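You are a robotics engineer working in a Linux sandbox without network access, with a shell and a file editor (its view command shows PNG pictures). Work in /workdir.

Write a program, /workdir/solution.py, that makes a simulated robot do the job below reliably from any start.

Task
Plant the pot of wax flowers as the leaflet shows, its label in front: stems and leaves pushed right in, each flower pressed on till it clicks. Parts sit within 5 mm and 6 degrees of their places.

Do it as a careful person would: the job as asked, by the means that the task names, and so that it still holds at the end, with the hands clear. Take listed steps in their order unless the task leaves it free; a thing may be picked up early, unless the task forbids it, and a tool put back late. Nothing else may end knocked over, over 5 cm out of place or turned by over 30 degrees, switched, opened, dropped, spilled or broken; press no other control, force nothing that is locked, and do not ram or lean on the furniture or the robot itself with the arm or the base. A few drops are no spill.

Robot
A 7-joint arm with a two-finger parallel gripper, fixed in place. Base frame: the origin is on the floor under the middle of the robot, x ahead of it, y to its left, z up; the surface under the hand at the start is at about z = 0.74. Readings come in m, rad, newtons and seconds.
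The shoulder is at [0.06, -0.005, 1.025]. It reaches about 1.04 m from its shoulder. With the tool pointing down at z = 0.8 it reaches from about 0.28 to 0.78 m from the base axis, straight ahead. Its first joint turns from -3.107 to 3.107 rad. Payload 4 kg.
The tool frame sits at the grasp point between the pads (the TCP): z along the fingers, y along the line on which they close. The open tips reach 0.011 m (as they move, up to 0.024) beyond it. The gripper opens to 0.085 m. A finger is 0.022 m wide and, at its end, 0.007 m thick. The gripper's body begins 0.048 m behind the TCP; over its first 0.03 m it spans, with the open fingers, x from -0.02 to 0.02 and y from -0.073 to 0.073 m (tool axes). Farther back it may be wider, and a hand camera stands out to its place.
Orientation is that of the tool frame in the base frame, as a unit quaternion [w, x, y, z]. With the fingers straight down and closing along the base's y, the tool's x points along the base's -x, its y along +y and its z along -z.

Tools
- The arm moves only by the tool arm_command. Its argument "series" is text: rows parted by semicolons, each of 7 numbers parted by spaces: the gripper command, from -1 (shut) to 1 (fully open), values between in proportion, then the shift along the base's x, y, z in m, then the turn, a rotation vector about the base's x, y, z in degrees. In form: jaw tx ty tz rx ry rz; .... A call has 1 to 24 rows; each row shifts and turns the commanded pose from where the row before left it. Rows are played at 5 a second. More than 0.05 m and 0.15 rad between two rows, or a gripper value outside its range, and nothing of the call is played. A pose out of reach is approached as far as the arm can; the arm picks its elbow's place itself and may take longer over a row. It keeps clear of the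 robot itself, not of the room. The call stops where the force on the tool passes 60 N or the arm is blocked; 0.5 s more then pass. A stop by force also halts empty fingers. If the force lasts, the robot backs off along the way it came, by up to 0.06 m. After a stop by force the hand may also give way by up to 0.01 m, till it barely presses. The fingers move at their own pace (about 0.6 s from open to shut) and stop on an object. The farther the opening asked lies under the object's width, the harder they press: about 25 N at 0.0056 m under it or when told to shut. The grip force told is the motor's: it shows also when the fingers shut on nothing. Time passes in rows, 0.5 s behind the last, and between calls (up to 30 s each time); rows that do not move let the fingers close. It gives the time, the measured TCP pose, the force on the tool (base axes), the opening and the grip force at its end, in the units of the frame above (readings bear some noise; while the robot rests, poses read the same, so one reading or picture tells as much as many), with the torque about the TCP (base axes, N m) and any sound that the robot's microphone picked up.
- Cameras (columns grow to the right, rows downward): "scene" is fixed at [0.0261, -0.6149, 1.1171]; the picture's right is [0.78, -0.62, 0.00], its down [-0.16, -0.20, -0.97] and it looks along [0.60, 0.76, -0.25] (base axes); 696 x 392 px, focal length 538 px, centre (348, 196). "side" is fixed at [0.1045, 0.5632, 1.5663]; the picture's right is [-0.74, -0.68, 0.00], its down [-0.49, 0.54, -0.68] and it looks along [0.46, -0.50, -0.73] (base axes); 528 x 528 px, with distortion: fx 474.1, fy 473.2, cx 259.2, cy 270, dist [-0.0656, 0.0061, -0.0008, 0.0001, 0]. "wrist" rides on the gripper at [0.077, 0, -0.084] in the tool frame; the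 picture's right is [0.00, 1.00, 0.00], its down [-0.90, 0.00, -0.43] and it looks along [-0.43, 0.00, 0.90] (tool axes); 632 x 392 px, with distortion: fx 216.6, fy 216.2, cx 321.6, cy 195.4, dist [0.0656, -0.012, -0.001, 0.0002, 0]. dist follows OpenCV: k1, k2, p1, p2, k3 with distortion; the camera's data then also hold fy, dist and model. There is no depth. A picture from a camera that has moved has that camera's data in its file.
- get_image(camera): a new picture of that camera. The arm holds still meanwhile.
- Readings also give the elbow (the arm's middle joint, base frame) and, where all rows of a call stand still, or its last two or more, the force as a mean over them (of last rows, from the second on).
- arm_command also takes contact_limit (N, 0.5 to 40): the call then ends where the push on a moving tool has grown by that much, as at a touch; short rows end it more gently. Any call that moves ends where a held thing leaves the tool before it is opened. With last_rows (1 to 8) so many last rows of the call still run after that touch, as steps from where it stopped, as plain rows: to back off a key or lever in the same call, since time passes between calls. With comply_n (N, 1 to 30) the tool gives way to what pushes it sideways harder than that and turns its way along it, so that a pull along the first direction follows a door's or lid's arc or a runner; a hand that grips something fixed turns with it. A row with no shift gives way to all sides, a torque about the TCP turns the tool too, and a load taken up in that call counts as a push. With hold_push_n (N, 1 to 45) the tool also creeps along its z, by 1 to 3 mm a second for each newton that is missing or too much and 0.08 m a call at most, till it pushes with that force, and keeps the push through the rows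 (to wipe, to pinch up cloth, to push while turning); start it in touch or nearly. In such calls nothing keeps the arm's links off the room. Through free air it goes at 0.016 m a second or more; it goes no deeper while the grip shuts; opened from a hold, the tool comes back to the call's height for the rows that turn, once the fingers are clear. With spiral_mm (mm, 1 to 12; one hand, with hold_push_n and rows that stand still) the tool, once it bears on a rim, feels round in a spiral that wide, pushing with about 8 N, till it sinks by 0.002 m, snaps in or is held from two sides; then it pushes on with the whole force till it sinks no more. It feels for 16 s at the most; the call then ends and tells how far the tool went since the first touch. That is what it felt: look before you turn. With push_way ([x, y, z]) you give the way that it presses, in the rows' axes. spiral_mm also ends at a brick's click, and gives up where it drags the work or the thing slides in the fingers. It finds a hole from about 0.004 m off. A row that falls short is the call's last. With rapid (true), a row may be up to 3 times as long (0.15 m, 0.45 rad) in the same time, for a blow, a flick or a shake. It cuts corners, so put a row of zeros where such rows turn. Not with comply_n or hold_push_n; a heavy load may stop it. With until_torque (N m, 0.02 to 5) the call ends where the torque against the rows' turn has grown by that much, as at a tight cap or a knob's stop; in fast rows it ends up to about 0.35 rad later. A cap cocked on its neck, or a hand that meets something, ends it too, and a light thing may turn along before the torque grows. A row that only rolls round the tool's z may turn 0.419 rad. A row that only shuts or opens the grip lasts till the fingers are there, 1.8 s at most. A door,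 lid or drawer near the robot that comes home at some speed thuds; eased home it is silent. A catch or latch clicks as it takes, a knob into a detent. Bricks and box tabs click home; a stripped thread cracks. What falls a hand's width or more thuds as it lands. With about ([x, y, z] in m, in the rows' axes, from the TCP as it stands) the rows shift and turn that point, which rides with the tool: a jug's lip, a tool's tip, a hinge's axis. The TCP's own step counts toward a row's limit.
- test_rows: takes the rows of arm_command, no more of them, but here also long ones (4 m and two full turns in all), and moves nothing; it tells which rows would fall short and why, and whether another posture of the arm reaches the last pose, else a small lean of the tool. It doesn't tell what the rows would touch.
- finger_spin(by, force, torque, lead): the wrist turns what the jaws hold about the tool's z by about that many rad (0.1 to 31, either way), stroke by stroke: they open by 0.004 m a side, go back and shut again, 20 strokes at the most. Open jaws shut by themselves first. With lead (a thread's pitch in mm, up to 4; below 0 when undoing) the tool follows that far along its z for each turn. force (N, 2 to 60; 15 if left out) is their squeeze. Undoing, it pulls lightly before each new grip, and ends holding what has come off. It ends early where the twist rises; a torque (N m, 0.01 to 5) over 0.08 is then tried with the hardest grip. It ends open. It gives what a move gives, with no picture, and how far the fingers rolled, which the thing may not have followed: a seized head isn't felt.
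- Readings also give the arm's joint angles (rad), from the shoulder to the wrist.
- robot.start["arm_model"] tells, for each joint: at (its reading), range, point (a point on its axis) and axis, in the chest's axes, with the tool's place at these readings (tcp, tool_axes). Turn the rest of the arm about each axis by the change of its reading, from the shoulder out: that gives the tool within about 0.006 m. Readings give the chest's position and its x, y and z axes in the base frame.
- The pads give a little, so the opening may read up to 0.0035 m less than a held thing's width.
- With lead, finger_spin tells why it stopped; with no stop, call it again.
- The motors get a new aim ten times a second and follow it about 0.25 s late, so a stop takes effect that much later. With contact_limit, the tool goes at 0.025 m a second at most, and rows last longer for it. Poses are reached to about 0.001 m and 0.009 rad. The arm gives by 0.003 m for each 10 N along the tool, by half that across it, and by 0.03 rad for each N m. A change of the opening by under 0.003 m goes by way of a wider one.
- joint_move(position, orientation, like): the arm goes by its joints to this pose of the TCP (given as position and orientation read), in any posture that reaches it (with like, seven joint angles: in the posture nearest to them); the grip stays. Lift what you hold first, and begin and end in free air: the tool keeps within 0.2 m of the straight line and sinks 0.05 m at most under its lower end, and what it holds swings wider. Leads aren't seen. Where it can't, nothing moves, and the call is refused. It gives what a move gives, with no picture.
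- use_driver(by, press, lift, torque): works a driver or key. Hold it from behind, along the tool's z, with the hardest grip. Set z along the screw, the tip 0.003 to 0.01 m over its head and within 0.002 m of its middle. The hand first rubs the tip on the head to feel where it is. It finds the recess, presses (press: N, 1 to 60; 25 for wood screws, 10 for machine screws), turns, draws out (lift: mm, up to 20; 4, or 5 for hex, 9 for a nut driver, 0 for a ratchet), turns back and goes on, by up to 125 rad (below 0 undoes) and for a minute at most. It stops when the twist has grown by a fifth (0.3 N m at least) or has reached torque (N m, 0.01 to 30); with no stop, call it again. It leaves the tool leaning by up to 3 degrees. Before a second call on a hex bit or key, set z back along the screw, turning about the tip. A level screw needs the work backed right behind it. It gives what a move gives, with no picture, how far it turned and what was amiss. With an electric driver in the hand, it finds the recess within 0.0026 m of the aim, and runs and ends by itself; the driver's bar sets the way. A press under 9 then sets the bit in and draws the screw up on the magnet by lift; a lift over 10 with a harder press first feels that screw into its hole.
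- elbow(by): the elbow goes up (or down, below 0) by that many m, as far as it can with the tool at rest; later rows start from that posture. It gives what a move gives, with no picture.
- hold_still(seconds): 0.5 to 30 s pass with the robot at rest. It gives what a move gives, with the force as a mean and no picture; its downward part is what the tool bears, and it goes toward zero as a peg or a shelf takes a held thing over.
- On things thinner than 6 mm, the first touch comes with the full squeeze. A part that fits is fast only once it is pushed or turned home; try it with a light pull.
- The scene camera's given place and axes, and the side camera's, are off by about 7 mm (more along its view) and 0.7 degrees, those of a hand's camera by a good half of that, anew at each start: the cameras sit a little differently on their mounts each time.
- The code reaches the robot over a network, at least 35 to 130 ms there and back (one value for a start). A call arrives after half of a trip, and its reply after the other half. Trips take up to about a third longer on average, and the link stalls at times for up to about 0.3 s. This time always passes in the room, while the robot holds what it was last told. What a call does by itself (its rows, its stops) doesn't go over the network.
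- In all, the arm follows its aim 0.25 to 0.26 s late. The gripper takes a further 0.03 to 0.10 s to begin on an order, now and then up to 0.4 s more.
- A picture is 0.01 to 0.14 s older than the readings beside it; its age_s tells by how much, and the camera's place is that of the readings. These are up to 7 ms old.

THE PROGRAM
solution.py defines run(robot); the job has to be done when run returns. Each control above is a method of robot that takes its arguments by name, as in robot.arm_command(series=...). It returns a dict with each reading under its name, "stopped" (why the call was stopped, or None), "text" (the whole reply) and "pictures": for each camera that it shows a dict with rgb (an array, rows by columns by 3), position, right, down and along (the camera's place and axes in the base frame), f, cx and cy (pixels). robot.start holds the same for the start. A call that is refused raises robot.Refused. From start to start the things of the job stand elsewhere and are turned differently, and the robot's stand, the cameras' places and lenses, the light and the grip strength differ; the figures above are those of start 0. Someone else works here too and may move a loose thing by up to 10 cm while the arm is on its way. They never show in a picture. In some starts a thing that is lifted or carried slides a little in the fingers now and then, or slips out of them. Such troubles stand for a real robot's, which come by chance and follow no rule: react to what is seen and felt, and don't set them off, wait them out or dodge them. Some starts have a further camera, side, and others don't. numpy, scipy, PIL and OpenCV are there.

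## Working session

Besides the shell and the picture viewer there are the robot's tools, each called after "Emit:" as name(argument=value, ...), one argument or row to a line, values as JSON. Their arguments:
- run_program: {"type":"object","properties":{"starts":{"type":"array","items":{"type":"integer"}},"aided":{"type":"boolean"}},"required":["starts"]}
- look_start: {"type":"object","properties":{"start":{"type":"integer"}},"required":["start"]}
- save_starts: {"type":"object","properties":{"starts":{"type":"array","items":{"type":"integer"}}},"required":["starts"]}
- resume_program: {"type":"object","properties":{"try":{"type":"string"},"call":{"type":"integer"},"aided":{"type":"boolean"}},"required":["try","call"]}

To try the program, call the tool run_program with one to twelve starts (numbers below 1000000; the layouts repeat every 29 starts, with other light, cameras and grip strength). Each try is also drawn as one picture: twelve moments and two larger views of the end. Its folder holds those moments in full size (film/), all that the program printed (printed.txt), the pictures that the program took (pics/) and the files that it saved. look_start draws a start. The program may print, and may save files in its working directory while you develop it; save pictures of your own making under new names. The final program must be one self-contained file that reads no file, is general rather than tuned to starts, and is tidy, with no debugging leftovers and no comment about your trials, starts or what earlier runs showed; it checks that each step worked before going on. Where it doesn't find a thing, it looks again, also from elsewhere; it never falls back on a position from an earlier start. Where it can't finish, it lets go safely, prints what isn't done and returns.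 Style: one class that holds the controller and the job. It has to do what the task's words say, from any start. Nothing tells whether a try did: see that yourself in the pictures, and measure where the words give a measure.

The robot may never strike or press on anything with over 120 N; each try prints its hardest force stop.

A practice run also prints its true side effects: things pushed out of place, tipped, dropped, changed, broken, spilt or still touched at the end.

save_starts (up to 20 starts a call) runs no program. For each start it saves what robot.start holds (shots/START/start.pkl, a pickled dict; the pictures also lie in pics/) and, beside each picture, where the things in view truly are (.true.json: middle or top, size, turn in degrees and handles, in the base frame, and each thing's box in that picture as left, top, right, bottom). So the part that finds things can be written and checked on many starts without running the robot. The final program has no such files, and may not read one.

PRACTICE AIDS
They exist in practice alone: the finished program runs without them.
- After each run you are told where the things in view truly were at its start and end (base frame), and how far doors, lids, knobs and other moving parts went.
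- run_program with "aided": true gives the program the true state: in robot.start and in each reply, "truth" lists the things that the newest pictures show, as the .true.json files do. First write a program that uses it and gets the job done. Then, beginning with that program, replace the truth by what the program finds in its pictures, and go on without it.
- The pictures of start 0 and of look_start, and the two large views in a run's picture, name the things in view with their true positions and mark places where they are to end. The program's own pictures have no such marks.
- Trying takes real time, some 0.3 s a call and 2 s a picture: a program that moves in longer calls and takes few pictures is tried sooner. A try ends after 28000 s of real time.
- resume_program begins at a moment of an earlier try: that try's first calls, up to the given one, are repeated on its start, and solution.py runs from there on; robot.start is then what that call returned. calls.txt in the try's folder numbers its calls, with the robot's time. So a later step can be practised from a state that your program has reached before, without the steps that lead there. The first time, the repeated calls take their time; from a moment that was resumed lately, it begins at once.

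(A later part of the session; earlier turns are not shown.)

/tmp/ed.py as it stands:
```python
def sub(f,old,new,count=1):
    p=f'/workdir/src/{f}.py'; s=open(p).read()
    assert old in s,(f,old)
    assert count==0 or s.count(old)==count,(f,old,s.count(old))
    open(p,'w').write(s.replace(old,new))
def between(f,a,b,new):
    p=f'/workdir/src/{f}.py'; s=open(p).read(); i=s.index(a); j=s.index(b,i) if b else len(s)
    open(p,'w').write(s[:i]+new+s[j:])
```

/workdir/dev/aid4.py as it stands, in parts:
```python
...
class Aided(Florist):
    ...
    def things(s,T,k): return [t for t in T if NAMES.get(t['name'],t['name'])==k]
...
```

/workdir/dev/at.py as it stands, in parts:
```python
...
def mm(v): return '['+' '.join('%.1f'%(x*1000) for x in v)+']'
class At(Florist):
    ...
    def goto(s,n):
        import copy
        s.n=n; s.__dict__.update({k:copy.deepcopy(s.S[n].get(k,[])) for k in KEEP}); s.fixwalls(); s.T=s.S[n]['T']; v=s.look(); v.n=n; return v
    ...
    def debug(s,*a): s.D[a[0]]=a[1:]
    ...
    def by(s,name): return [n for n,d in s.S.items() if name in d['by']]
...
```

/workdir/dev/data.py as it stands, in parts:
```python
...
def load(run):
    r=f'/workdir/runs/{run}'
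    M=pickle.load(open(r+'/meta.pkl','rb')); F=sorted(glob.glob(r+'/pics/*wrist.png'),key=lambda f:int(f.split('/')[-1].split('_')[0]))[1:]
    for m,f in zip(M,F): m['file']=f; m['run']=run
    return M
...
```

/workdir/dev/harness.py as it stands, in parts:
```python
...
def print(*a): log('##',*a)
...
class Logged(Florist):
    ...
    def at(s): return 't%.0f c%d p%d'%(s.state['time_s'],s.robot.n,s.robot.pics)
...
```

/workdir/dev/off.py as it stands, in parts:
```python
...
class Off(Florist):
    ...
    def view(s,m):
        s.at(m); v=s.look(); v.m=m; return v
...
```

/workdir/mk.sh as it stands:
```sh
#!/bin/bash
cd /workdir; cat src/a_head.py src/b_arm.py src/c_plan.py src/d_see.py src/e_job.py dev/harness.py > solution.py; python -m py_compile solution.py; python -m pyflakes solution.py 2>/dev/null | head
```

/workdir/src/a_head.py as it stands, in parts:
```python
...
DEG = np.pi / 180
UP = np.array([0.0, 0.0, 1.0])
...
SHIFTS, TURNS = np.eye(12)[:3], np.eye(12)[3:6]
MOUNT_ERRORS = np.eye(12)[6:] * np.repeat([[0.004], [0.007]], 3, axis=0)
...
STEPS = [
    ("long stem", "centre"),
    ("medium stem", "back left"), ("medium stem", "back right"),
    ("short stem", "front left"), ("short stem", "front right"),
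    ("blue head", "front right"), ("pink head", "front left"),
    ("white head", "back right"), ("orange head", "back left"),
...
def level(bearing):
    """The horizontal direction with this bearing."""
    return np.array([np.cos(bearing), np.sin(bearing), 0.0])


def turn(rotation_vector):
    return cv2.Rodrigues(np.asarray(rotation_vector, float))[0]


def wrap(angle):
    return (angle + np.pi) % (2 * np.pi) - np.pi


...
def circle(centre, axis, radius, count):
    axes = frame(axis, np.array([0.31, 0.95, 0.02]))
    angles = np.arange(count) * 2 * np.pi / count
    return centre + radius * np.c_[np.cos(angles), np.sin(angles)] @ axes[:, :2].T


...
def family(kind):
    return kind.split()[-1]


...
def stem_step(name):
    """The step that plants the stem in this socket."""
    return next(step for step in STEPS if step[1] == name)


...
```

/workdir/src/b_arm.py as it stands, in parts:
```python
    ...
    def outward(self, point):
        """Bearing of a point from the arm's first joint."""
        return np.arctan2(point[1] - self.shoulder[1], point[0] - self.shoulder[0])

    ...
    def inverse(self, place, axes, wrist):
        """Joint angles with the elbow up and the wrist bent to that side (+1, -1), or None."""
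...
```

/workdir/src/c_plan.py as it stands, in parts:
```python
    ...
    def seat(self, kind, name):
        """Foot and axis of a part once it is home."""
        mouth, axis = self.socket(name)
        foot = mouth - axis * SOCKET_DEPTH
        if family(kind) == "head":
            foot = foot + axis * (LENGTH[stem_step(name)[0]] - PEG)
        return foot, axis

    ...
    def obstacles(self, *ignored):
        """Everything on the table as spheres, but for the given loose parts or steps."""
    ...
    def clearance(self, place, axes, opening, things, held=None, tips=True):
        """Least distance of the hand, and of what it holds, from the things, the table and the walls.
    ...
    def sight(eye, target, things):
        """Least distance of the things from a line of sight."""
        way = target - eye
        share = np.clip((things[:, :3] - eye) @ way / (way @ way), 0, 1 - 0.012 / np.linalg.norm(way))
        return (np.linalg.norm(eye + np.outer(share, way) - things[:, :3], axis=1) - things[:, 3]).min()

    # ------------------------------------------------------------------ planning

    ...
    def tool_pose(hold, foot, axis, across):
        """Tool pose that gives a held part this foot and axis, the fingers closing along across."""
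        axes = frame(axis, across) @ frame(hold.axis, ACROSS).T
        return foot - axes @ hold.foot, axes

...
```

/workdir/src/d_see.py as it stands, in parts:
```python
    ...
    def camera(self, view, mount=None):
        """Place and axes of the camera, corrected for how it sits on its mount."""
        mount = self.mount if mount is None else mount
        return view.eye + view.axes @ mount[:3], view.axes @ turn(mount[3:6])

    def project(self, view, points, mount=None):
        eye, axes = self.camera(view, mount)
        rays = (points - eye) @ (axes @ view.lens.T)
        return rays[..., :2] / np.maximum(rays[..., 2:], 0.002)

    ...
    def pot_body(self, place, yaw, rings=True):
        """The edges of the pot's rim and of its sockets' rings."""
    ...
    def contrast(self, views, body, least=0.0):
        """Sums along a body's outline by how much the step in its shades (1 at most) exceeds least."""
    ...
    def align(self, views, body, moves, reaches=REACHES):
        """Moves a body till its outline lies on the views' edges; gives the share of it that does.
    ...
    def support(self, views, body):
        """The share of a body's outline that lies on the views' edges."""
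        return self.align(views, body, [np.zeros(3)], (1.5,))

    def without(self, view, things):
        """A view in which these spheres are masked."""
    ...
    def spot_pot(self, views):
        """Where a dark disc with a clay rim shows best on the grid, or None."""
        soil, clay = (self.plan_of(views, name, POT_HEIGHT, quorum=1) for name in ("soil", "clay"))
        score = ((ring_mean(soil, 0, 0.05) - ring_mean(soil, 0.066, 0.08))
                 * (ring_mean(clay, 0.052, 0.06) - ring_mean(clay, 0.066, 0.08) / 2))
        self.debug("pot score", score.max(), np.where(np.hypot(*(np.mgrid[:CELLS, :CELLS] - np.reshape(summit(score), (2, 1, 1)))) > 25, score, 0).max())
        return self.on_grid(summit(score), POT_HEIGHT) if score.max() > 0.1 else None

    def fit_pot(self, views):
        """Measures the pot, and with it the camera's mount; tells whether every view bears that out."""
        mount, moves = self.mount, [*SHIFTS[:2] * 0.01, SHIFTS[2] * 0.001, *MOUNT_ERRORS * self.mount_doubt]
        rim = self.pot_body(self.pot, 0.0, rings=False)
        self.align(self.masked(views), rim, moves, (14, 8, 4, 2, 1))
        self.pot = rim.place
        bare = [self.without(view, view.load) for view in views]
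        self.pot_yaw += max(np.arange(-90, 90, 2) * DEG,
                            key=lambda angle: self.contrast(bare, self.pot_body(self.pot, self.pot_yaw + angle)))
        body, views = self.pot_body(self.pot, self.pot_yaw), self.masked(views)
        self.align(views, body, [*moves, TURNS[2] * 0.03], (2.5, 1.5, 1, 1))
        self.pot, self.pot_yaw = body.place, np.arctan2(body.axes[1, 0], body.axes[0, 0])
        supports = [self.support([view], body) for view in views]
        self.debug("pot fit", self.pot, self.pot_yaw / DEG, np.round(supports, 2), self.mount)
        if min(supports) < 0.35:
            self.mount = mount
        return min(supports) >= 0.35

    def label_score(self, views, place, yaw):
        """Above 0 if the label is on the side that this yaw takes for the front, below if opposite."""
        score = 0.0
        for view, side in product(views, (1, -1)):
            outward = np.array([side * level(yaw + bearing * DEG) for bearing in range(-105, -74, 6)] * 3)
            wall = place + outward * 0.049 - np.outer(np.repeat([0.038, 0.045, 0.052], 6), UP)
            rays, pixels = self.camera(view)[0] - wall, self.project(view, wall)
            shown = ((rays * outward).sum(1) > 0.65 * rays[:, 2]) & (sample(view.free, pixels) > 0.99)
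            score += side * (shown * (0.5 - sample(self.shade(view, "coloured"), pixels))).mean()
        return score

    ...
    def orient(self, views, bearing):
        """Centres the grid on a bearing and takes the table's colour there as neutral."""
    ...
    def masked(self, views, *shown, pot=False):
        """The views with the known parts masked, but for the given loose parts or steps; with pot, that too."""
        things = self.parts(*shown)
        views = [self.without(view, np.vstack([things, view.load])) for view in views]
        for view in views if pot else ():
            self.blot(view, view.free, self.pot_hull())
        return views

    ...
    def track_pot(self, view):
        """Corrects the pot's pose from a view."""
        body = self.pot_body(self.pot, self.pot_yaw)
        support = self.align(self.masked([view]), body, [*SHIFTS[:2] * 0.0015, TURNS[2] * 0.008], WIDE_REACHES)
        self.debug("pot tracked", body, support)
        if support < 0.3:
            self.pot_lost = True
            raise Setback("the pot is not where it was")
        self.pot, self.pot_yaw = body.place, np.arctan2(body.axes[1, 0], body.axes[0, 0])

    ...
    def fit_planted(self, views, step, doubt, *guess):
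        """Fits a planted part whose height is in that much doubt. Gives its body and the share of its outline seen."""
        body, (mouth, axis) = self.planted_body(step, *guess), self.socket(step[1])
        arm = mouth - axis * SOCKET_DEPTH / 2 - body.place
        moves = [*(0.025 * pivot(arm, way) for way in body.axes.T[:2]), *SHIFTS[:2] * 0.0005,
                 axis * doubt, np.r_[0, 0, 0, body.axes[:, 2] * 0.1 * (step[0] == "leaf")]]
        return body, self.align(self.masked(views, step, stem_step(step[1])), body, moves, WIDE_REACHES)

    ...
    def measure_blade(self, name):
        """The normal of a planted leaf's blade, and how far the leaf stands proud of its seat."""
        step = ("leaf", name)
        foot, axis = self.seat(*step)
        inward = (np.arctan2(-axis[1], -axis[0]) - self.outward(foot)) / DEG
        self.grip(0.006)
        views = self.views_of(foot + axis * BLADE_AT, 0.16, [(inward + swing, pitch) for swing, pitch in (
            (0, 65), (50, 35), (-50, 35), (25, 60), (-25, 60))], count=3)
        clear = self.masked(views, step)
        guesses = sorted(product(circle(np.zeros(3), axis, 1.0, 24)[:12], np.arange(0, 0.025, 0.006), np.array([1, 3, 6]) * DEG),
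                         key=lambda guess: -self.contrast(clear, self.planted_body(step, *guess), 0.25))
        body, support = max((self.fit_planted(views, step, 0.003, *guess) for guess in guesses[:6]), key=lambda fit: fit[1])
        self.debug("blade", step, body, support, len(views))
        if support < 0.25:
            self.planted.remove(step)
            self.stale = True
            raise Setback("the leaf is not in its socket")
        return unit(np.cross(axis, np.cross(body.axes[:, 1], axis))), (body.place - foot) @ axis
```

```bash
cd /workdir; cat /tmp/rp1.txt /tmp/rp2.txt; ls /tmp/snap_*; grep -E 'blade leaf .*!!' runs/0[23]*/log.txt | grep -v 033_start14 | cut -c1-150; grep -E 'verify .*!!' runs/0[23]*/log.txt | cut -c1-150; grep -l . runs/0[23]*/log.txt | while read f; do grep -H -B0 -E 'pot fit' $f | awk -v f=$f 'NR>2{print}' | cut -c1-120; done | grep -v 033_start8 | tail -40
```

```text
033_start8 425 118
033_start14 208 60
033_start7 272 65
ended 033_start18 ValueError('zero-size array to reduction operation minimum which has no identity
033_start18 168 58
033_start10 230 51
033_start9 205 46
/tmp/snap_027_start0.pkl
/tmp/snap_027_start32.pkl
/tmp/snap_027_start44.pkl
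/tmp/snap_027_start57.pkl
/tmp/snap_028_start1.pkl
/tmp/snap_028_start10.pkl
/tmp/snap_028_start12.pkl
/tmp/snap_028_start13.pkl
/tmp/snap_028_start16.pkl
/tmp/snap_028_start18.pkl
/tmp/snap_028_start19.pkl
/tmp/snap_028_start2.pkl
/tmp/snap_028_start4.pkl
/tmp/snap_028_start5.pkl
/tmp/snap_028_start6.pkl
/tmp/snap_028_start9.pkl
/tmp/snap_029_start13.pkl
/tmp/snap_029_start16.pkl
/tmp/snap_033_start10.pkl
/tmp/snap_033_start14.pkl
/tmp/snap_033_start18.pkl
/tmp/snap_033_start7.pkl
/tmp/snap_033_start8.pkl
/tmp/snap_033_start9.pkl
runs/027_start0/log.txt:    blade leaf 0.76 top off [3.0 -0.1 14.2] err !![-0.6 0.1 12.8] tilt 26/26 t751 c549 p149
runs/027_start32/log.txt:    blade leaf 0.56 top off [2.5 -0.3 14.6] err !![-1.0 0.0 12.9] tilt 26/26 t1081 c775 p210
runs/027_start44/log.txt:    blade leaf 0.54 top off [4.0 -4.4 1.5] err !![-0.8 -0.2 -9.9] tilt 27/27 t974 c685 p187
runs/027_start44/log.txt:    blade leaf 0.53 top off [3.2 -1.2 -0.1] err !![-0.7 -1.6 -13.5] tilt 27/27 t1080 c755 p202
runs/027_start57/log.txt:    blade leaf 0.29 top off [4.4 -2.1 0.3] err !![-3.3 -2.6 -18.1] tilt 27/30 t865 c624 p169
runs/027_start57/log.txt:    blade leaf 0.39 top off [1.6 -0.5 -1.4] err !![-2.2 -0.8 -13.3] tilt 26/28 t889 c644 p173
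runs/027_start57/log.txt:    blade leaf 0.40 top off [2.5 -0.7 16.0] err !![-1.7 0.4 8.5] tilt 26/27 t1138 c800 p203
runs/027_start57/log.txt:    verify white head 0.52 top off [1.1 -2.8 0.4] err !![-4.4 -2.6 -0.7] tilt 15/16 t662 c481 p134
runs/032_start6/log.txt:  pot fit [0.5 -0.3 0.0] 0.3 [0.82 0.83 0.81 0.78] [-1.6 -1.8 5.6 3.2 -0.8 -12.1] t138 c77 p27
--
runs/032_start6/log.txt:  pot fit [0.2 -0.1 -0.1] 0.2 [0.8  0.79 0.83 0.84] [-1.6 -1.8 5.7 3.5 -0.8 -12.1] t178 c96 p33
runs/033_start10/log.txt:  pot fit [-0.3 -1.2 -0.5] -0.0 [0.96 0.96 0.93 0.94] [3.2 1.9 12.5 5.9 0.4 -5.9] t114 c59 p24
--
runs/033_start10/log.txt:  pot fit [-0.3 -1.2 0.2] 0.1 [0.63 0.92 0.9  0.93] [3.1 1.9 11.9 3.4 0.8 -6.3] t762 c483 p148
--
runs/033_start10/log.txt:  pot fit [-0.2 -1.2 0.1] -0.5 [0.92 0.91 0.89 0.87] [3.2 1.9 12.0 3.3 0.9 -6.3] t1018 c625 p18
runs/033_start11/log.txt:  pot fit [0.1 -0.5 -0.3] -0.6 [0.87 0.82 0.79 0.92] [-1.0 0.2 -5.9 2.0 3.2 -1.0] t467 c329 p10
--
runs/033_start11/log.txt:  pot fit [-0.0 -0.5 -0.3] -0.9 [0.85 0.81 0.84 0.92] [-0.8 0.1 -6.0 1.5 3.1 -0.8] t599 c406 p1
runs/033_start12/log.txt:  pot fit [-0.4 -0.1 -0.4] -0.7 [0.91 0.92 0.86 0.89] [-1.0 2.8 -0.0 3.8 -0.0 4.1] t103 c57 p24
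--
runs/033_start12/log.txt:  pot fit [-0.4 0.1 -0.8] -0.1 [0.84 0.76 0.82 0.89] [-0.8 2.4 -0.3 2.1 -0.0 3.8] t543 c388 p12
--
runs/033_start12/log.txt:  pot fit [-0.3 0.0 -0.7] 0.8 [0.73 0.83 0.74 0.91] [-0.6 2.2 -0.4 1.7 -0.7 3.6] t1027 c719 p21
runs/033_start14/log.txt:  pot fit [-0.3 -0.3 -0.3] -0.0 [0.78 0.8  0.83 0.84] [-1.2 1.0 0.2 -2.6 -2.8 3.0] t139 c67 p28
runs/033_start17/log.txt:  pot fit [-0.6 0.4 -0.2] -0.9 [0.88 0.83 0.85 0.88] [1.0 -0.6 -0.8 -3.7 10.1 3.7] t111 c58 p24
runs/033_start18/log.txt:  pot fit [-0.3 -0.9 0.2] -0.2 [0.9  0.83 0.83 0.86] [1.1 -0.6 -2.7 -3.4 9.3 -0.7] t111 c58 p24
--
runs/033_start18/log.txt:  pot fit [300.1 151.7 0.3] 88.7 [0.08 0.11] [1.1 -0.9 -2.7 -3.2 9.4 -0.7] t882 c582 p163
--
runs/033_start18/log.txt:  pot fit [-0.9 -0.5 -0.2] 108.7 [0.59 0.5  0.79 0.87] [1.1 -0.8 -2.9 -3.3 9.3 -0.7] t919 c601 
runs/033_start7/log.txt:  pot fit [0.2 -0.3 -0.7] -0.7 [0.87 0.85 0.85 0.86] [-0.5 -2.5 -2.0 -0.2 -0.5 -2.4] t110 c59 p2
--
runs/033_start7/log.txt:  pot fit [0.1 -0.3 -0.4] -0.2 [0.84 0.79 0.76 0.92] [-0.2 -2.6 -2.6 -1.3 -1.0 -3.3] t460 c319 p
--
runs/033_start7/log.txt:  pot fit [-0.6 -0.4 -0.4] 0.7 [0.84 0.8  0.87 0.94] [-0.1 -2.5 -2.8 -1.3 -0.9 -3.3] t846 c558 p
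--
runs/033_start7/log.txt:  pot fit [-0.6 -0.5 -0.5] 0.9 [0.77 0.78 0.76 0.93] [-0.0 -2.8 -2.7 -1.9 -1.2 -3.6] t976 c635 p
--
runs/033_start7/log.txt:  pot fit [-0.5 -0.5 -0.6] 1.3 [0.73 0.8  0.74 0.94] [0.1 -2.9 -2.6 -2.4 -1.4 -3.7] t1166 c764 p
--
runs/033_start7/log.txt:  pot fit [-0.7 -0.4 -0.4] -1.1 [0.89 0.85 0.85 0.95] [0.1 -2.8 -2.9 -2.5 -1.3 -3.7] t1248 c821 
--
--
--
--
--
runs/033_start9/log.txt:  pot fit [0.1 -0.2 0.1] -0.3 [0.84 0.77 0.87 0.84] [-4.0 3.7 -1.3 0.8 -0.5 -1.7] t142 c79 p28
```

```bash
cd /workdir && cp -r src /tmp/src_bak4 && cat > /tmp/t2.py <<'E'
exec(open('dev/at.py').read())
ims=[]
for run in ('033_start18','033_start8','033_start7'):
    s=At(run)
    for n in s.by('seek_pot')[1:4]:
        v=s.goto(n); pot=s.pot.copy()
        T=[t for t in s.T if 'clay' in t['name']]
        s.orient([v],s.outward(pot)); p=s.spot_pot([v]); a=s.D['pot score']
        w=s.without(v,np.vstack([s.backdrop,v.load])); p2=s.spot_pot([w]); b=s.D['pot score']
        tr=T[0]['centre'] if T else None
        print(run,n,pot,tr,p,np.round(a,2),p2,np.round(b,2))
        im=v.rgb.clip(0,255).astype(np.uint8).copy()
        if p is not None: cv2.circle(im,s.project(v,p).astype(int).tolist(),6,(0,255,255),2)
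        ims.append(im[:,:,::-1])
ims=ims[:9]+[ims[0]*0]*(9-len(ims))
cv2.imwrite('pics/a.png',np.vstack([np.hstack(ims[i:i+3]) for i in range(0,9,3)]))
E
python /tmp/t2.py
```

```text
033_start18 161 [ 0.6463 -0.1958  0.8135] [0.649, -0.193, 0.777] [ 0.9334 -0.0415  0.8133] [0.25 0.13] [ 0.6484 -0.1945  0.8133] [0.13 0.01]
033_start18 164 [ 0.9491 -0.0413  0.8136] [0.649, -0.193, 0.777] [ 0.6466 -0.1913  0.8133] [0.33 0.07] [ 0.6466 -0.1913  0.8133] [0.33 0.04]
033_start8 201 [ 0.6077 -0.0649  0.8125] [0.608, -0.066, 0.777] [0.9346 0.0102 0.8133] [0.11 0.1 ] None [0.09 0.02]
033_start8 204 [0.9591 0.0103 0.8135] [0.608, -0.066, 0.777] [ 0.6081 -0.0663  0.8133] [0.18 0.06] [ 0.6081 -0.0663  0.8133] [0.18 0.01]
033_start8 229 [ 0.6031 -0.0692  0.813 ] [0.608, -0.066, 0.777] [0.9341 0.0118 0.8133] [0.13 0.1 ] None [0.09 0.03]
033_start7 166 [0.5777 0.1069 0.8129] [0.578, 0.109, 0.777] [0.5797 0.1102 0.8133] [0.11 0.03] None [0.08 0.03]
033_start7 239 [0.5768 0.1084 0.8127] [0.578, 0.109, 0.777] None [0.09 0.03] None [0.09 0.03]
033_start7 240 [0.5768 0.1084 0.8127] [0.578, 0.109, 0.777] [1.0144 0.2287 0.8133] [0.29 0.25] [0.5764 0.1117 0.8133] [0.25 0.02]
```

View /workdir/pics/a.png

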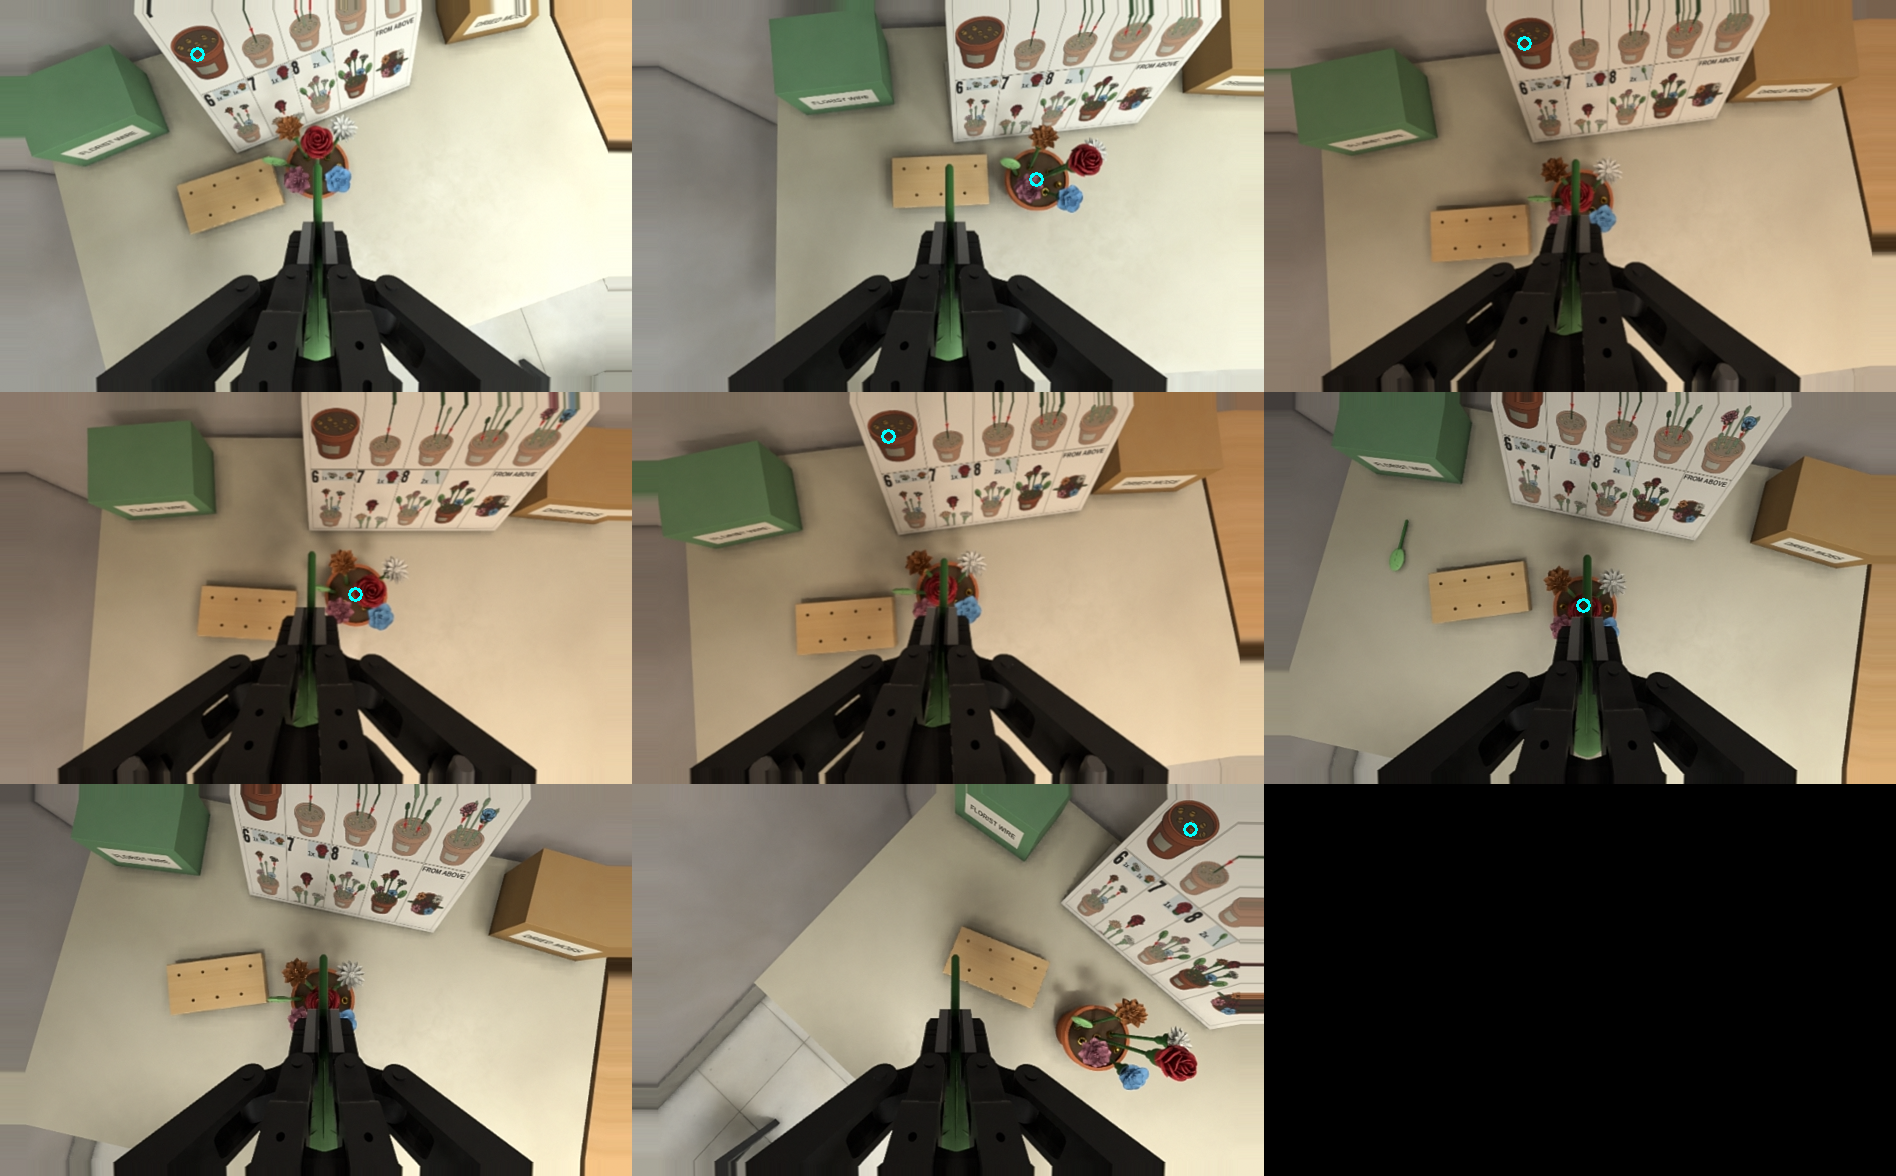

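```bash
cd /workdir && cat > /tmp/t3.py <<'E'
exec(open('dev/at.py').read())
rows=[]
for run in ('033_start18','033_start8','033_start7','033_start9','033_start10','033_start14'):
    s=At(run)
    for n in s.by('track_pot')+s.by('observe')+s.by('insert'):
        d=s.S[n]
        h=d['picture']['position'][2]-d['pot'][2]
        if h<0.035 and (run,n) not in [r[:2] for r in rows] and not (run=='033_start8' and n>201):
            v=s.goto(n)
            try: s.track_pot(v)
            except Setback: pass
            rows.append((run,n,round((s.camera(v)[0][2]-s.pot[2])*1000),round(s.D['pot tracked'][1],2)))
print(sorted((r[2],float(r[3])) for r in rows))
s=At('033_start10'); s.goto(197); name='left'
foot, axis = s.seat("leaf", name); front = level(s.pot_yaw - np.pi / 2); things=s.obstacles(('leaf',name))
print(s.pot,foot,axis)
for lean in (-20,-10,0,10,20,30,40):
    along = -np.array([np.sin(lean * DEG), 0.0, np.cos(lean * DEG)])
    hold = SimpleNamespace(kind="leaf", foot=UP * 0.018 - along * 0.104, axis=along)
    out=[]
    for a in range(0,360,15):
        across=turn(axis*a*DEG)@front
        place,axes=s.tool_pose(hold,foot,axis,across)
        ik=[all(s.inverse(place+axis*b,axes,w) is not None for b in (0,0.075)) for w in (1,-1)]
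        room=min(s.clearance(place+axis*b,axes,0.018,things,tips=False) for b in (0,.02,.04,.075))
        out.append('%s%3.0f'%('  ' if ik[0] or ik[1] else ' x',room*1000))
    print('%3d'%lean,''.join(out))
E
python /tmp/t3.py
```

```text
[(-8, 0.029999999329447746), (-6, 0.0), (-5, 0.029999999329447746), (-2, 0.03999999910593033), (0, 0.07000000029802322), (2, 0.7699999809265137), (2, 0.7799999713897705), (3, 0.7599999904632568), (4, 0.550000011920929), (6, 0.4699999988079071), (7, 0.4300000071525574), (11, 0.7400000095367432), (14, 0.75), (21, 0.6899999976158142), (22, 0.6800000071525574), (23, 0.7099999785423279), (23, 0.75), (25, 0.6899999976158142), (25, 0.7200000286102295), (25, 0.7200000286102295), (26, 0.6399999856948853), (26, 0.6800000071525574), (26, 0.699999988079071), (28, 0.699999988079071), (29, 0.7099999785423279), (30, 0.6700000166893005), (30, 0.7200000286102295), (31, 0.7200000286102295), (32, 0.7699999809265137), (32, 0.800000011920929), (33, 0.6700000166893005), (33, 0.75), (34, 0.7099999785423279), (34, 0.800000011920929), (35, 0.699999988079071), (36, 0.7599999904632568)]
[0.7138 0.1208 0.8134] [0.7109 0.1494 0.7849] [-0.044   0.4203  0.9063]
-20  x 11 x 11 x 11   11    8    7    8   11    6    6   -0   -3 x -3 x  4 x  7 x  8 x  5 x -1 x -3 x -2 x  5 x  9 x 13 x 14
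-10  x 10 x 10 x 10 x 11    9    8    9    9    8    6    2 x  1 x  4 x  8 x  8 x 10 x 11 x  6 x  2 x  2 x  6 x  8 x  9 x 12
  0  x  9 x  9 x  9 x 11 x 10 x  9 x  7 x  5 x  7 x  7 x  6 x  6 x  9 x  9 x  9 x 11 x 10 x  9 x  7 x  5 x  7 x  7 x  6 x  6
 10  x  4 x  8 x  8 x 10 x 11 x  6 x  2 x  2 x  6 x  8 x  9 x 12 x 10 x 10 x 10 x 11    9    8    9    9    8    6    2 x  1
 20  x -3 x  4 x  7 x  8 x  5 x -1 x -3 x -2 x  5 x  9 x 13 x 14 x 11 x 11 x 11   11    8    7    8   11    6    6   -0   -3
 30    -6 x -3 x  1 x -0 x -2 x -6 x -6 x -4 x  4 x 11 x 14 x 15 x 12 x 12   12   10    6    7    7   11    0   -1   -2   -6
 40    -6 x -6 x -6 x -6 x -6 x -6 x -6 x -5 x  4 x 12 x 15 x 16 x 14 x 13   12    9    6    6    7   10   -2   -6   -4   -6
```

```bash
cd /workdir && cat > /tmp/t4.py <<'E'
exec(open('dev/at.py').read())
import json,glob
P=[]
for k in range(29):
    T=sum((json.load(open(f)) if isinstance(json.load(open(f)),list) else json.load(open(f)).get('things',[]) for f in glob.glob(f'/workdir/shots/{k}/pics/*.true.json')+glob.glob(f'/workdir/shots/{k}/*.true.json')),[])
    t=[t for t in T if 'clay' in t['name']]
    if t: c=t[0]['centre']; P.append((round(float(np.hypot(*c[:2])),3),k,round(float(np.degrees(np.arctan2(c[1],c[0])))),t[0]['yaw']))
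print(sorted(P))
s=At('033_start10'); s.goto(197); print(s.links,s.shoulder)
s.loose=[]; s.backdrop=s.holder=np.empty((0,4)); s.walls=[]
for name in ('left',):
  for r in (0.66,0.68,0.70,0.72,0.74,0.76):
    s.pot=np.r_[r*level(0.17)[:2],0.8133]; s.pot_yaw=0.17-np.pi/2
    foot, axis = s.seat("leaf", name); front = level(s.pot_yaw - np.pi / 2); things=s.obstacles(('leaf',name))
    for mode in ('axis75','axis45','up45'):
      out=[]
      for sd in (1,-1):
        for lean in (-25,-20,-15,-10,0,10,15,20,25):
            along = -np.array([np.sin(lean * DEG), 0.0, np.cos(lean * DEG)])
            hold = SimpleNamespace(kind="leaf", foot=UP * 0.018 - along * 0.104, axis=along)
            place,axes=s.tool_pose(hold,foot,axis,sd*front)
            way,B={'axis75':(axis,0.075),'axis45':(axis,0.045),'up45':(UP,0.045)}[mode]
            ik=[all(s.inverse(place+way*b,axes,w) is not None for b in (0,B)) for w in (1,-1)]
            room=min(s.clearance(place+way*b,axes,0.018,things,tips=False) for b in (0,.02,B))
            out.append('%s%3.0f'%('  ' if ik[0] or ik[1] else ' x',room*1000))
        out.append(' |')
      print(r,'%7s'%mode,''.join(out))
E
python /tmp/t4.py
```

```text
[(0.52, 1, 18, -93.0), (0.582, 7, 11, -115.0), (0.596, 0, 15, -96.0), (0.6, 22, 20, -171.0), (0.601, 6, -11, 90.0), (0.604, 8, -6, -171.0), (0.606, 21, 5, -175.0), (0.607, 4, -9, -90.0), (0.608, 15, 10, -79.0), (0.612, 19, 6, 87.0), (0.612, 25, -3, -90.0), (0.613, 12, 14, -178.0), (0.613, 27, 3, -94.0), (0.623, 3, 3, -100.0), (0.626, 20, 4, -170.0), (0.636, 14, -12, -115.0), (0.637, 5, 12, -68.0), (0.64, 17, 11, -70.0), (0.644, 16, 14, 14.0), (0.644, 23, 1, -104.0), (0.65, 11, 1, -90.0), (0.65, 26, 7, -91.0), (0.659, 24, -58, 51.0), (0.67, 18, -16, -178.0), (0.672, 13, 20, 10.0), (0.681, 9, -18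, -7.0), (0.688, 2, 13, 6.0), (0.688, 28, 9, -179.0), (0.717, 10, 10, 14.0)]
[0.4208 0.3145 0.3095] [0.0602 0.0001 1.0251]
0.66  axis75    12   11   10   10    9    4    1   -3   -6 |   -6   -3    1    4    9   10   10   11   12 |
0.66  axis45    12   11   10   10    9    4    1   -3   -6 |   -6   -3    1    4    9   10   10   11   12 |
0.66    up45    10    9    9    9    9    4    1   -3   -6 |   -6   -3    1    4    9    9    9    9   10 |
0.68  axis75  x 12   11   10   10    9    4    1   -3   -6 |   -6   -3    1    4    9   10   10   11 x 12 |
0.68  axis45    12   11   10   10    9    4    1   -3   -6 |   -6   -3    1    4    9   10   10   11   12 |
0.68    up45    10    9    9    9    9    4    1   -3   -6 |   -6   -3    1    4    9    9    9    9   10 |
0.7  axis75  x 12 x 11 x 10 x 10    9    4    1   -3   -6 |   -6   -3    1    4    9 x 10 x 10 x 11 x 12 |
0.7  axis45  x 12 x 11   10   10    9    4    1   -3   -6 |   -6   -3    1    4    9   10   10 x 11 x 12 |
0.7    up45  x 10    9    9    9    9    4    1   -3   -6 |   -6   -3    1    4    9    9    9    9 x 10 |
0.72  axis75  x 12 x 11 x 10 x 10 x  9 x  4    1   -3   -6 |   -6   -3    1 x  4 x  9 x 10 x 10 x 11 x 12 |
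0.72  axis45  x 12 x 11 x 10 x 10    9    4    1   -3   -6 |   -6   -3    1    4    9 x 10 x 10 x 11 x 12 |
0.72    up45  x 10 x  9 x  9 x  9    9    4    1   -3   -6 |   -6   -3    1    4    9 x  9 x  9 x  9 x 10 |
0.74  axis75  x 12 x 11 x 10 x 10 x  9 x  4 x  1 x -3 x -6 | x -6 x -3 x  1 x  4 x  9 x 10 x 10 x 11 x 12 |
0.74  axis45  x 12 x 11 x 10 x 10 x  9 x  4 x  1   -3   -6 |   -6   -3 x  1 x  4 x  9 x 10 x 10 x 11 x 12 |
0.74    up45  x 10 x  9 x  9 x  9 x  9 x  4    1   -3   -6 |   -6   -3    1 x  4 x  9 x  9 x  9 x  9 x 10 |
0.76  axis75  x 12 x 11 x 10 x 10 x  9 x  4 x  1 x -3 x -6 | x -6 x -3 x  1 x  4 x  9 x 10 x 10 x 11 x 12 |
0.76  axis45  x 12 x 11 x 10 x 10 x  9 x  4 x  1 x -3 x -6 | x -6 x -3 x  1 x  4 x  9 x 10 x 10 x 11 x 12 |
0.76    up45  x 10 x  9 x  9 x  9 x  9 x  4 x  1 x -3 x -6 | x -6 x -3 x  1 x  4 x  9 x  9 x  9 x  9 x 10 |
```

```bash
cd /workdir && cat > /tmp/e1.py <<'E'
exec(open('/tmp/ed.py').read())
sub('src/c_plan.py','- things[:, 3]).min()\n\n    # ------------------------------------------------------------------ planning','- things[:, 3]).min(initial=1.0)\n\n    # ------------------------------------------------------------------ planning')
sub('src/d_see.py','''        """Where a dark disc with a clay rim shows best on the grid, or None."""
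''','''        """Where a dark disc with a clay rim shows best on the grid, the leaflet's drawings aside; or None."""
        views = [self.without(view, self.backdrop) for view in views]
''')
between('src/d_see.py','    def fit_pot(self, views):','    def label_score','''    def fit_pot(self, views):
        """Measures the pot, and with it the camera's mount; tells whether every view bears that out."""
        def match(yaw):
            self.pot_yaw = yaw
            bodies = [self.pot_body(self.pot, yaw), *map(self.planted_body, self.planted)]
            return sum(self.contrast(bare, body) for body in bodies)

        before, bare = (self.pot, self.pot_yaw, self.mount), [self.without(view, view.load) for view in views]
        moves = [*SHIFTS[:2] * 0.01, SHIFTS[2] * 0.001, *MOUNT_ERRORS * self.mount_doubt]
        rim = self.pot_body(self.pot, 0.0, rings=False)
        self.align(self.masked(views), rim, moves, (14, 8, 4, 2, 1))
        self.pot = rim.place
        self.pot_yaw = max(self.pot_yaw + np.arange(-90, 90, 2) * DEG, key=match)
        body, views = self.pot_body(self.pot, self.pot_yaw), self.masked(views)
        self.align(views, body, [*moves, TURNS[2] * 0.03], (2.5, 1.5, 1, 1))
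        self.pot, self.pot_yaw = body.place, np.arctan2(body.axes[1, 0], body.axes[0, 0])
        supports = [self.support([view], body) for view in views]
        self.debug("pot fit", self.pot, self.pot_yaw / DEG, np.round(supports, 2), self.mount)
        if min(supports) < 0.35:
            self.pot, self.pot_yaw, self.mount = before
        return min(supports) >= 0.35

''')
sub('src/d_see.py','''        """Corrects the pot's pose from a view."""
''','''        """Corrects the pot's pose from a view, if that looks down on its rim."""
        if self.camera(view)[0][2] < self.pot[2] + 0.008:
            return
''')
sub('src/d_see.py','if support < 0.25:\n            self.planted.remove','if support < 0.55:\n            self.planted.remove')
E
cat /tmp/ed.py; python /tmp/e1.py && cat > /tmp/t5.py <<'E'
exec(open('dev/at.py').read())
import glob
rng=np.random.default_rng(0)
for run in sys.argv[1:]:
    s=At(run); N=s.by('measure_pot'); groups=[]
    for n in N:
        if groups and n==groups[-1][-1]+1: groups[-1].append(n)
        else: groups.append([n])
    for g in groups[:7]:
        if not s.S[g[0]]['planted'] or len(g)<4: continue
        V=[s.goto(n) for n in g[:4]]; t=[t for t in s.T if 'clay' in t['name']][0]
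        out=[]
        for k in range(2):
            s.pot=np.r_[np.array(t['centre'][:2])+rng.normal(0,0.003,2),0.8133]; s.pot_yaw=(t['yaw']+rng.uniform(-60,60))*DEG; t0=time.time()
            ok=s.fit_pot(V); d=s.D['pot fit']; out.append('%s %s %.1f %s'%(ok,mm(d[0][:2]-t['centre'][:2]),wrap((d[1]-t['yaw'])*DEG)/DEG,d[2].min()))
        print(run,g[0],len(s.planted),out,'%.0fs'%(time.time()-t0),flush=True)
E
python /tmp/t5.py 033_start18 033_start8 033_start10 > /tmp/o1.txt & python /tmp/t5.py 033_start7 029_start13 029_start16 027_start44 027_start32; wait; cat /tmp/o1.txt
```

```text
def sub(f,old,new,count=1):
    p=f'/workdir/src/{f}.py'; s=open(p).read()
    assert old in s,(f,old)
    assert count==0 or s.count(old)==count,(f,old,s.count(old))
    open(p,'w').write(s.replace(old,new))
def between(f,a,b,new):
    p=f'/workdir/src/{f}.py'; s=open(p).read(); i=s.index(a); j=s.index(b,i) if b else len(s)
    open(p,'w').write(s[:i]+new+s[j:])
029_start13 True 2.8
029_start16 True 1.7
027_start44 True 2.2
033_start8 True 2.4
033_start10 True 1.3Traceback (most recent call last):
  File "/tmp/e1.py", line 2, in <module>
    sub('src/c_plan.py','- things[:, 3]).min()\n\n    # ------------------------------------------------------------------ planning','- things[:, 3]).min(initial=1.0)\n\n    # ------------------------------------------------------------------ planning')
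    ~~~^^^^^^^^^^^^^^^^^^^^^^^^^^^^^^^^^^^^^^^^^^^^^^^^^^^^^^^^^^^^^^^^^^^^^^^^^^^^^^^^^^^^^^^^^^^^^^^^^^^^^^^^^^^^^^^^^^^^^^^^^^^^^^^^^^^^^^^^^^^^^^^^^^^^^^^^^^^^^^^^^^^^^^^^^^^^^^^^^^^^^^^^^^^^^^^^^^^^^^^^^^^^^^^^^^^^^^^^^^^^^^^^^^^^^^^^^^^^^^^^^^^^^^
  File "<string>", line 2, in sub
FileNotFoundError: [Errno 2] No such file or directory: '/workdir/src/src/c_plan.py.py'
Traceback (most recent call last):
  File "/tmp/t5.py", line 17, in <module>
    tile(ims,4,sys.argv[1])
    ~~~~^^^^^^^^^^^^^^^^^^^
  File "/workdir/dev/data.py", line 13, in tile
    cv2.imwrite(out,np.vstack([np.hstack(ims[r:r+cols]) for r in range(0,len(ims),cols)])[:,:,::-1])
    ~~~~~~~~~~~^^^^^^^^^^^^^^^^^^^^^^^^^^^^^^^^^^^^^^^^^^^^^^^^^^^^^^^^^^^^^^^^^^^^^^^^^^^^^^^^^^^^^
cv2.error: OpenCV(4.12.0) /io/opencv/modules/imgcodecs/src/loadsave.cpp:1051: error: (-2:Unspecified error) could not find a writer for the specified extension in function 'imwrite_'

Traceback (most recent call last):
  File "/tmp/t5.py", line 8, in <module>
    s.map_furniture(V); r=s.find_parts(V)
    ~~~~~~~~~~~~~~~^^^
  File "all", line 939, in map_furniture
  File "all", line 239, in outward
TypeError: 'NoneType' object is not subscriptable
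```

```bash
cd /workdir && sed -i "s#'src/\([a-z_]*\)\.py'#'\1'#g" /tmp/e1.py && python /tmp/e1.py
cat > /tmp/t5.py <<'E'
exec(open('dev/at.py').read())
import glob
rng=np.random.default_rng(0)
for run in sys.argv[1:]:
    s=At(run); N=s.by('measure_pot'); groups=[]
    for n in N:
        if groups and n==groups[-1][-1]+1: groups[-1].append(n)
        else: groups.append([n])
    for g in groups[:7]:
        if not s.S[g[0]]['planted'] or len(g)<4: continue
        V=[s.goto(n) for n in g[:4]]; t=[t for t in s.T if 'clay' in t['name']][0]
        out=[]
        for k in range(2):
            s.pot=np.r_[np.array(t['centre'][:2])+rng.normal(0,0.003,2),0.8133]; s.pot_yaw=(t['yaw']+rng.uniform(-60,60))*DEG; t0=time.time()
            ok=s.fit_pot(V); d=s.D['pot fit']; out.append('%s %s %.1f %.2f'%(ok,mm(d[0][:2]-t['centre'][:2]),wrap((d[1]-t['yaw'])*DEG)/DEG,d[2].min()))
        print(run,g[0],len(s.planted),out,'%.0fs'%(time.time()-t0),flush=True)
E
python /tmp/t5.py 033_start18 033_start8 033_start10 > /tmp/o1.txt 2>&1 & python /tmp/t5.py 033_start7 029_start13 029_start16 027_start44 027_start32; wait; cat /tmp/o1.txt
```

```text
033_start7 101 6 ['True [0.1 -0.3] -0.4 0.74', 'True [0.1 -0.3] -0.2 0.76'] 2s
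033_start7 167 10 ['True [-0.6 -0.4] -0.3 0.79', 'True [-0.6 -0.4] 0.4 0.80'] 2s
033_start7 190 10 ['True [-0.6 -0.5] 0.4 0.72', 'True [-0.6 -0.5] 0.1 0.69'] 2s
033_start7 226 11 ['True [-0.5 -0.5] -1.2 0.68', 'True [-0.5 -0.5] -0.7 0.69'] 2s
033_start7 242 11 ['True [-0.7 -0.4] -0.3 0.85', 'True [-0.7 -0.4] 0.0 0.83'] 2s
027_start44 173 10 ['True [-0.6 0.2] -1.1 0.76', 'True [-0.6 0.1] -0.6 0.76'] 2s
027_start32 196 10 ['True [-0.2 -0.5] -0.5 0.81', 'True [-0.2 -0.5] -0.4 0.81'] 2s
033_start18 165 11 ['True [-0.9 -0.5] -0.5 0.79', 'True [-0.9 -0.5] 0.0 0.78'] 2s
033_start8 106 6 ['True [-0.0 0.5] 0.4 0.69', 'True [-0.1 0.5] 0.1 0.72'] 2s
033_start8 205 11 ['True [-0.5 -0.0] -0.4 0.74', 'True [-0.5 -0.0] 1.7 0.74'] 2s
033_start8 233 11 ['True [-0.3 0.4] -0.7 0.78', 'True [-0.3 0.4] -0.2 0.76'] 2s
033_start10 145 9 ['True [-0.3 -1.2] 0.0 0.66', 'True [-0.3 -1.2] 0.1 0.64'] 2s
033_start10 179 10 ['True [-0.2 -1.1] -0.1 0.82', 'True [-0.2 -1.2] -0.3 0.81'] 2s
```

```bash
cd /workdir && cat > /tmp/t6.py <<'E'
exec(open('dev/at.py').read())
import collections
D=collections.defaultdict(list)
for run in sys.argv[1:]:
    s=At(run)
    for n in s.by('verify')+s.by('measure_blade')[:0]+[n for n in s.S if s.S[n]['by'][0]=='fit' and s.S[n]['held'] is None]:
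        if run=='033_start8' and n>200: continue
        v=s.goto(n); P=list(s.planted)
        if not P: continue
        if s.S[n]['by'][0]=='fit':      # just after release: what if the part were not there? try the next step instead
            todo=[st for st in STEPS if st not in P and st[0]!='leaf'][:2]
        else:
            todo=[st for st in STEPS if st not in P and st[0]!='leaf'][:1]
        for st in todo:
            if stem_step(st[1]) not in P and family(st[0])=='head': continue
            s.planted=P+[st]
            b,su=s.fit_planted([v],st,0.002); f,a=s.seat(*st)
            if abs((b.place-f)@a)<0.005: D[st[0]].append(round(float(su),2))
for k,v in D.items(): print(k,len(v),sorted(v)[-8:])
E
python /tmp/t6.py 033_start18 033_start8 033_start10 > /tmp/o1.txt 2>&1 & python /tmp/t6.py 033_start7 033_start9 033_start14; wait; cat /tmp/o1.txt; grep -hE 'verify \w+ head 0\.[0-6]' runs/03*/log.txt runs/029*/log.txt | cut -c1-30 | sort | head -30
```

```text
blue head 9 [0.0, 0.0, 0.01, 0.08, 0.08, 0.1, 0.12, 0.14]
pink head 12 [0.0, 0.0, 0.04, 0.06, 0.09, 0.11, 0.12, 0.21]
white head 12 [0.16, 0.17, 0.17, 0.2, 0.29, 0.32, 0.32, 0.43]
orange head 12 [0.14, 0.14, 0.15, 0.15, 0.17, 0.2, 0.24, 0.7]
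red head 12 [0.0, 0.0, 0.0, 0.01, 0.02, 0.06, 0.11, 0.16]
medium stem 9 [0.02, 0.02, 0.04, 0.05, 0.07, 0.07, 0.15, 0.17]
short stem 12 [0.06, 0.07, 0.08, 0.08, 0.12, 0.15, 0.17, 0.21]
blue head 9 [0.0, 0.0, 0.0, 0.02, 0.04, 0.06, 0.11, 0.13]
pink head 14 [0.0, 0.0, 0.03, 0.06, 0.07, 0.08, 0.1, 0.11]
white head 12 [0.2, 0.2, 0.22, 0.23, 0.23, 0.27, 0.38, 0.41]
orange head 12 [0.1, 0.15, 0.17, 0.32, 0.39, 0.45, 0.5, 0.77]
red head 14 [0.06, 0.1, 0.1, 0.12, 0.14, 0.15, 0.3, 0.35]
medium stem 9 [0.01, 0.02, 0.03, 0.07, 0.08, 0.09, 0.14, 0.34]
short stem 12 [0.08, 0.08, 0.08, 0.09, 0.1, 0.1, 0.17, 0.18]
    verify red head 0.67 top o
    verify white head 0.53 top
    verify white head 0.55 top
    verify white head 0.60 top
    verify white head 0.60 top
    verify white head 0.65 top
    verify white head 0.66 top
    verify white head 0.66 top
    verify white head 0.67 top
    verify white head 0.68 top
    verify white head 0.68 top
```

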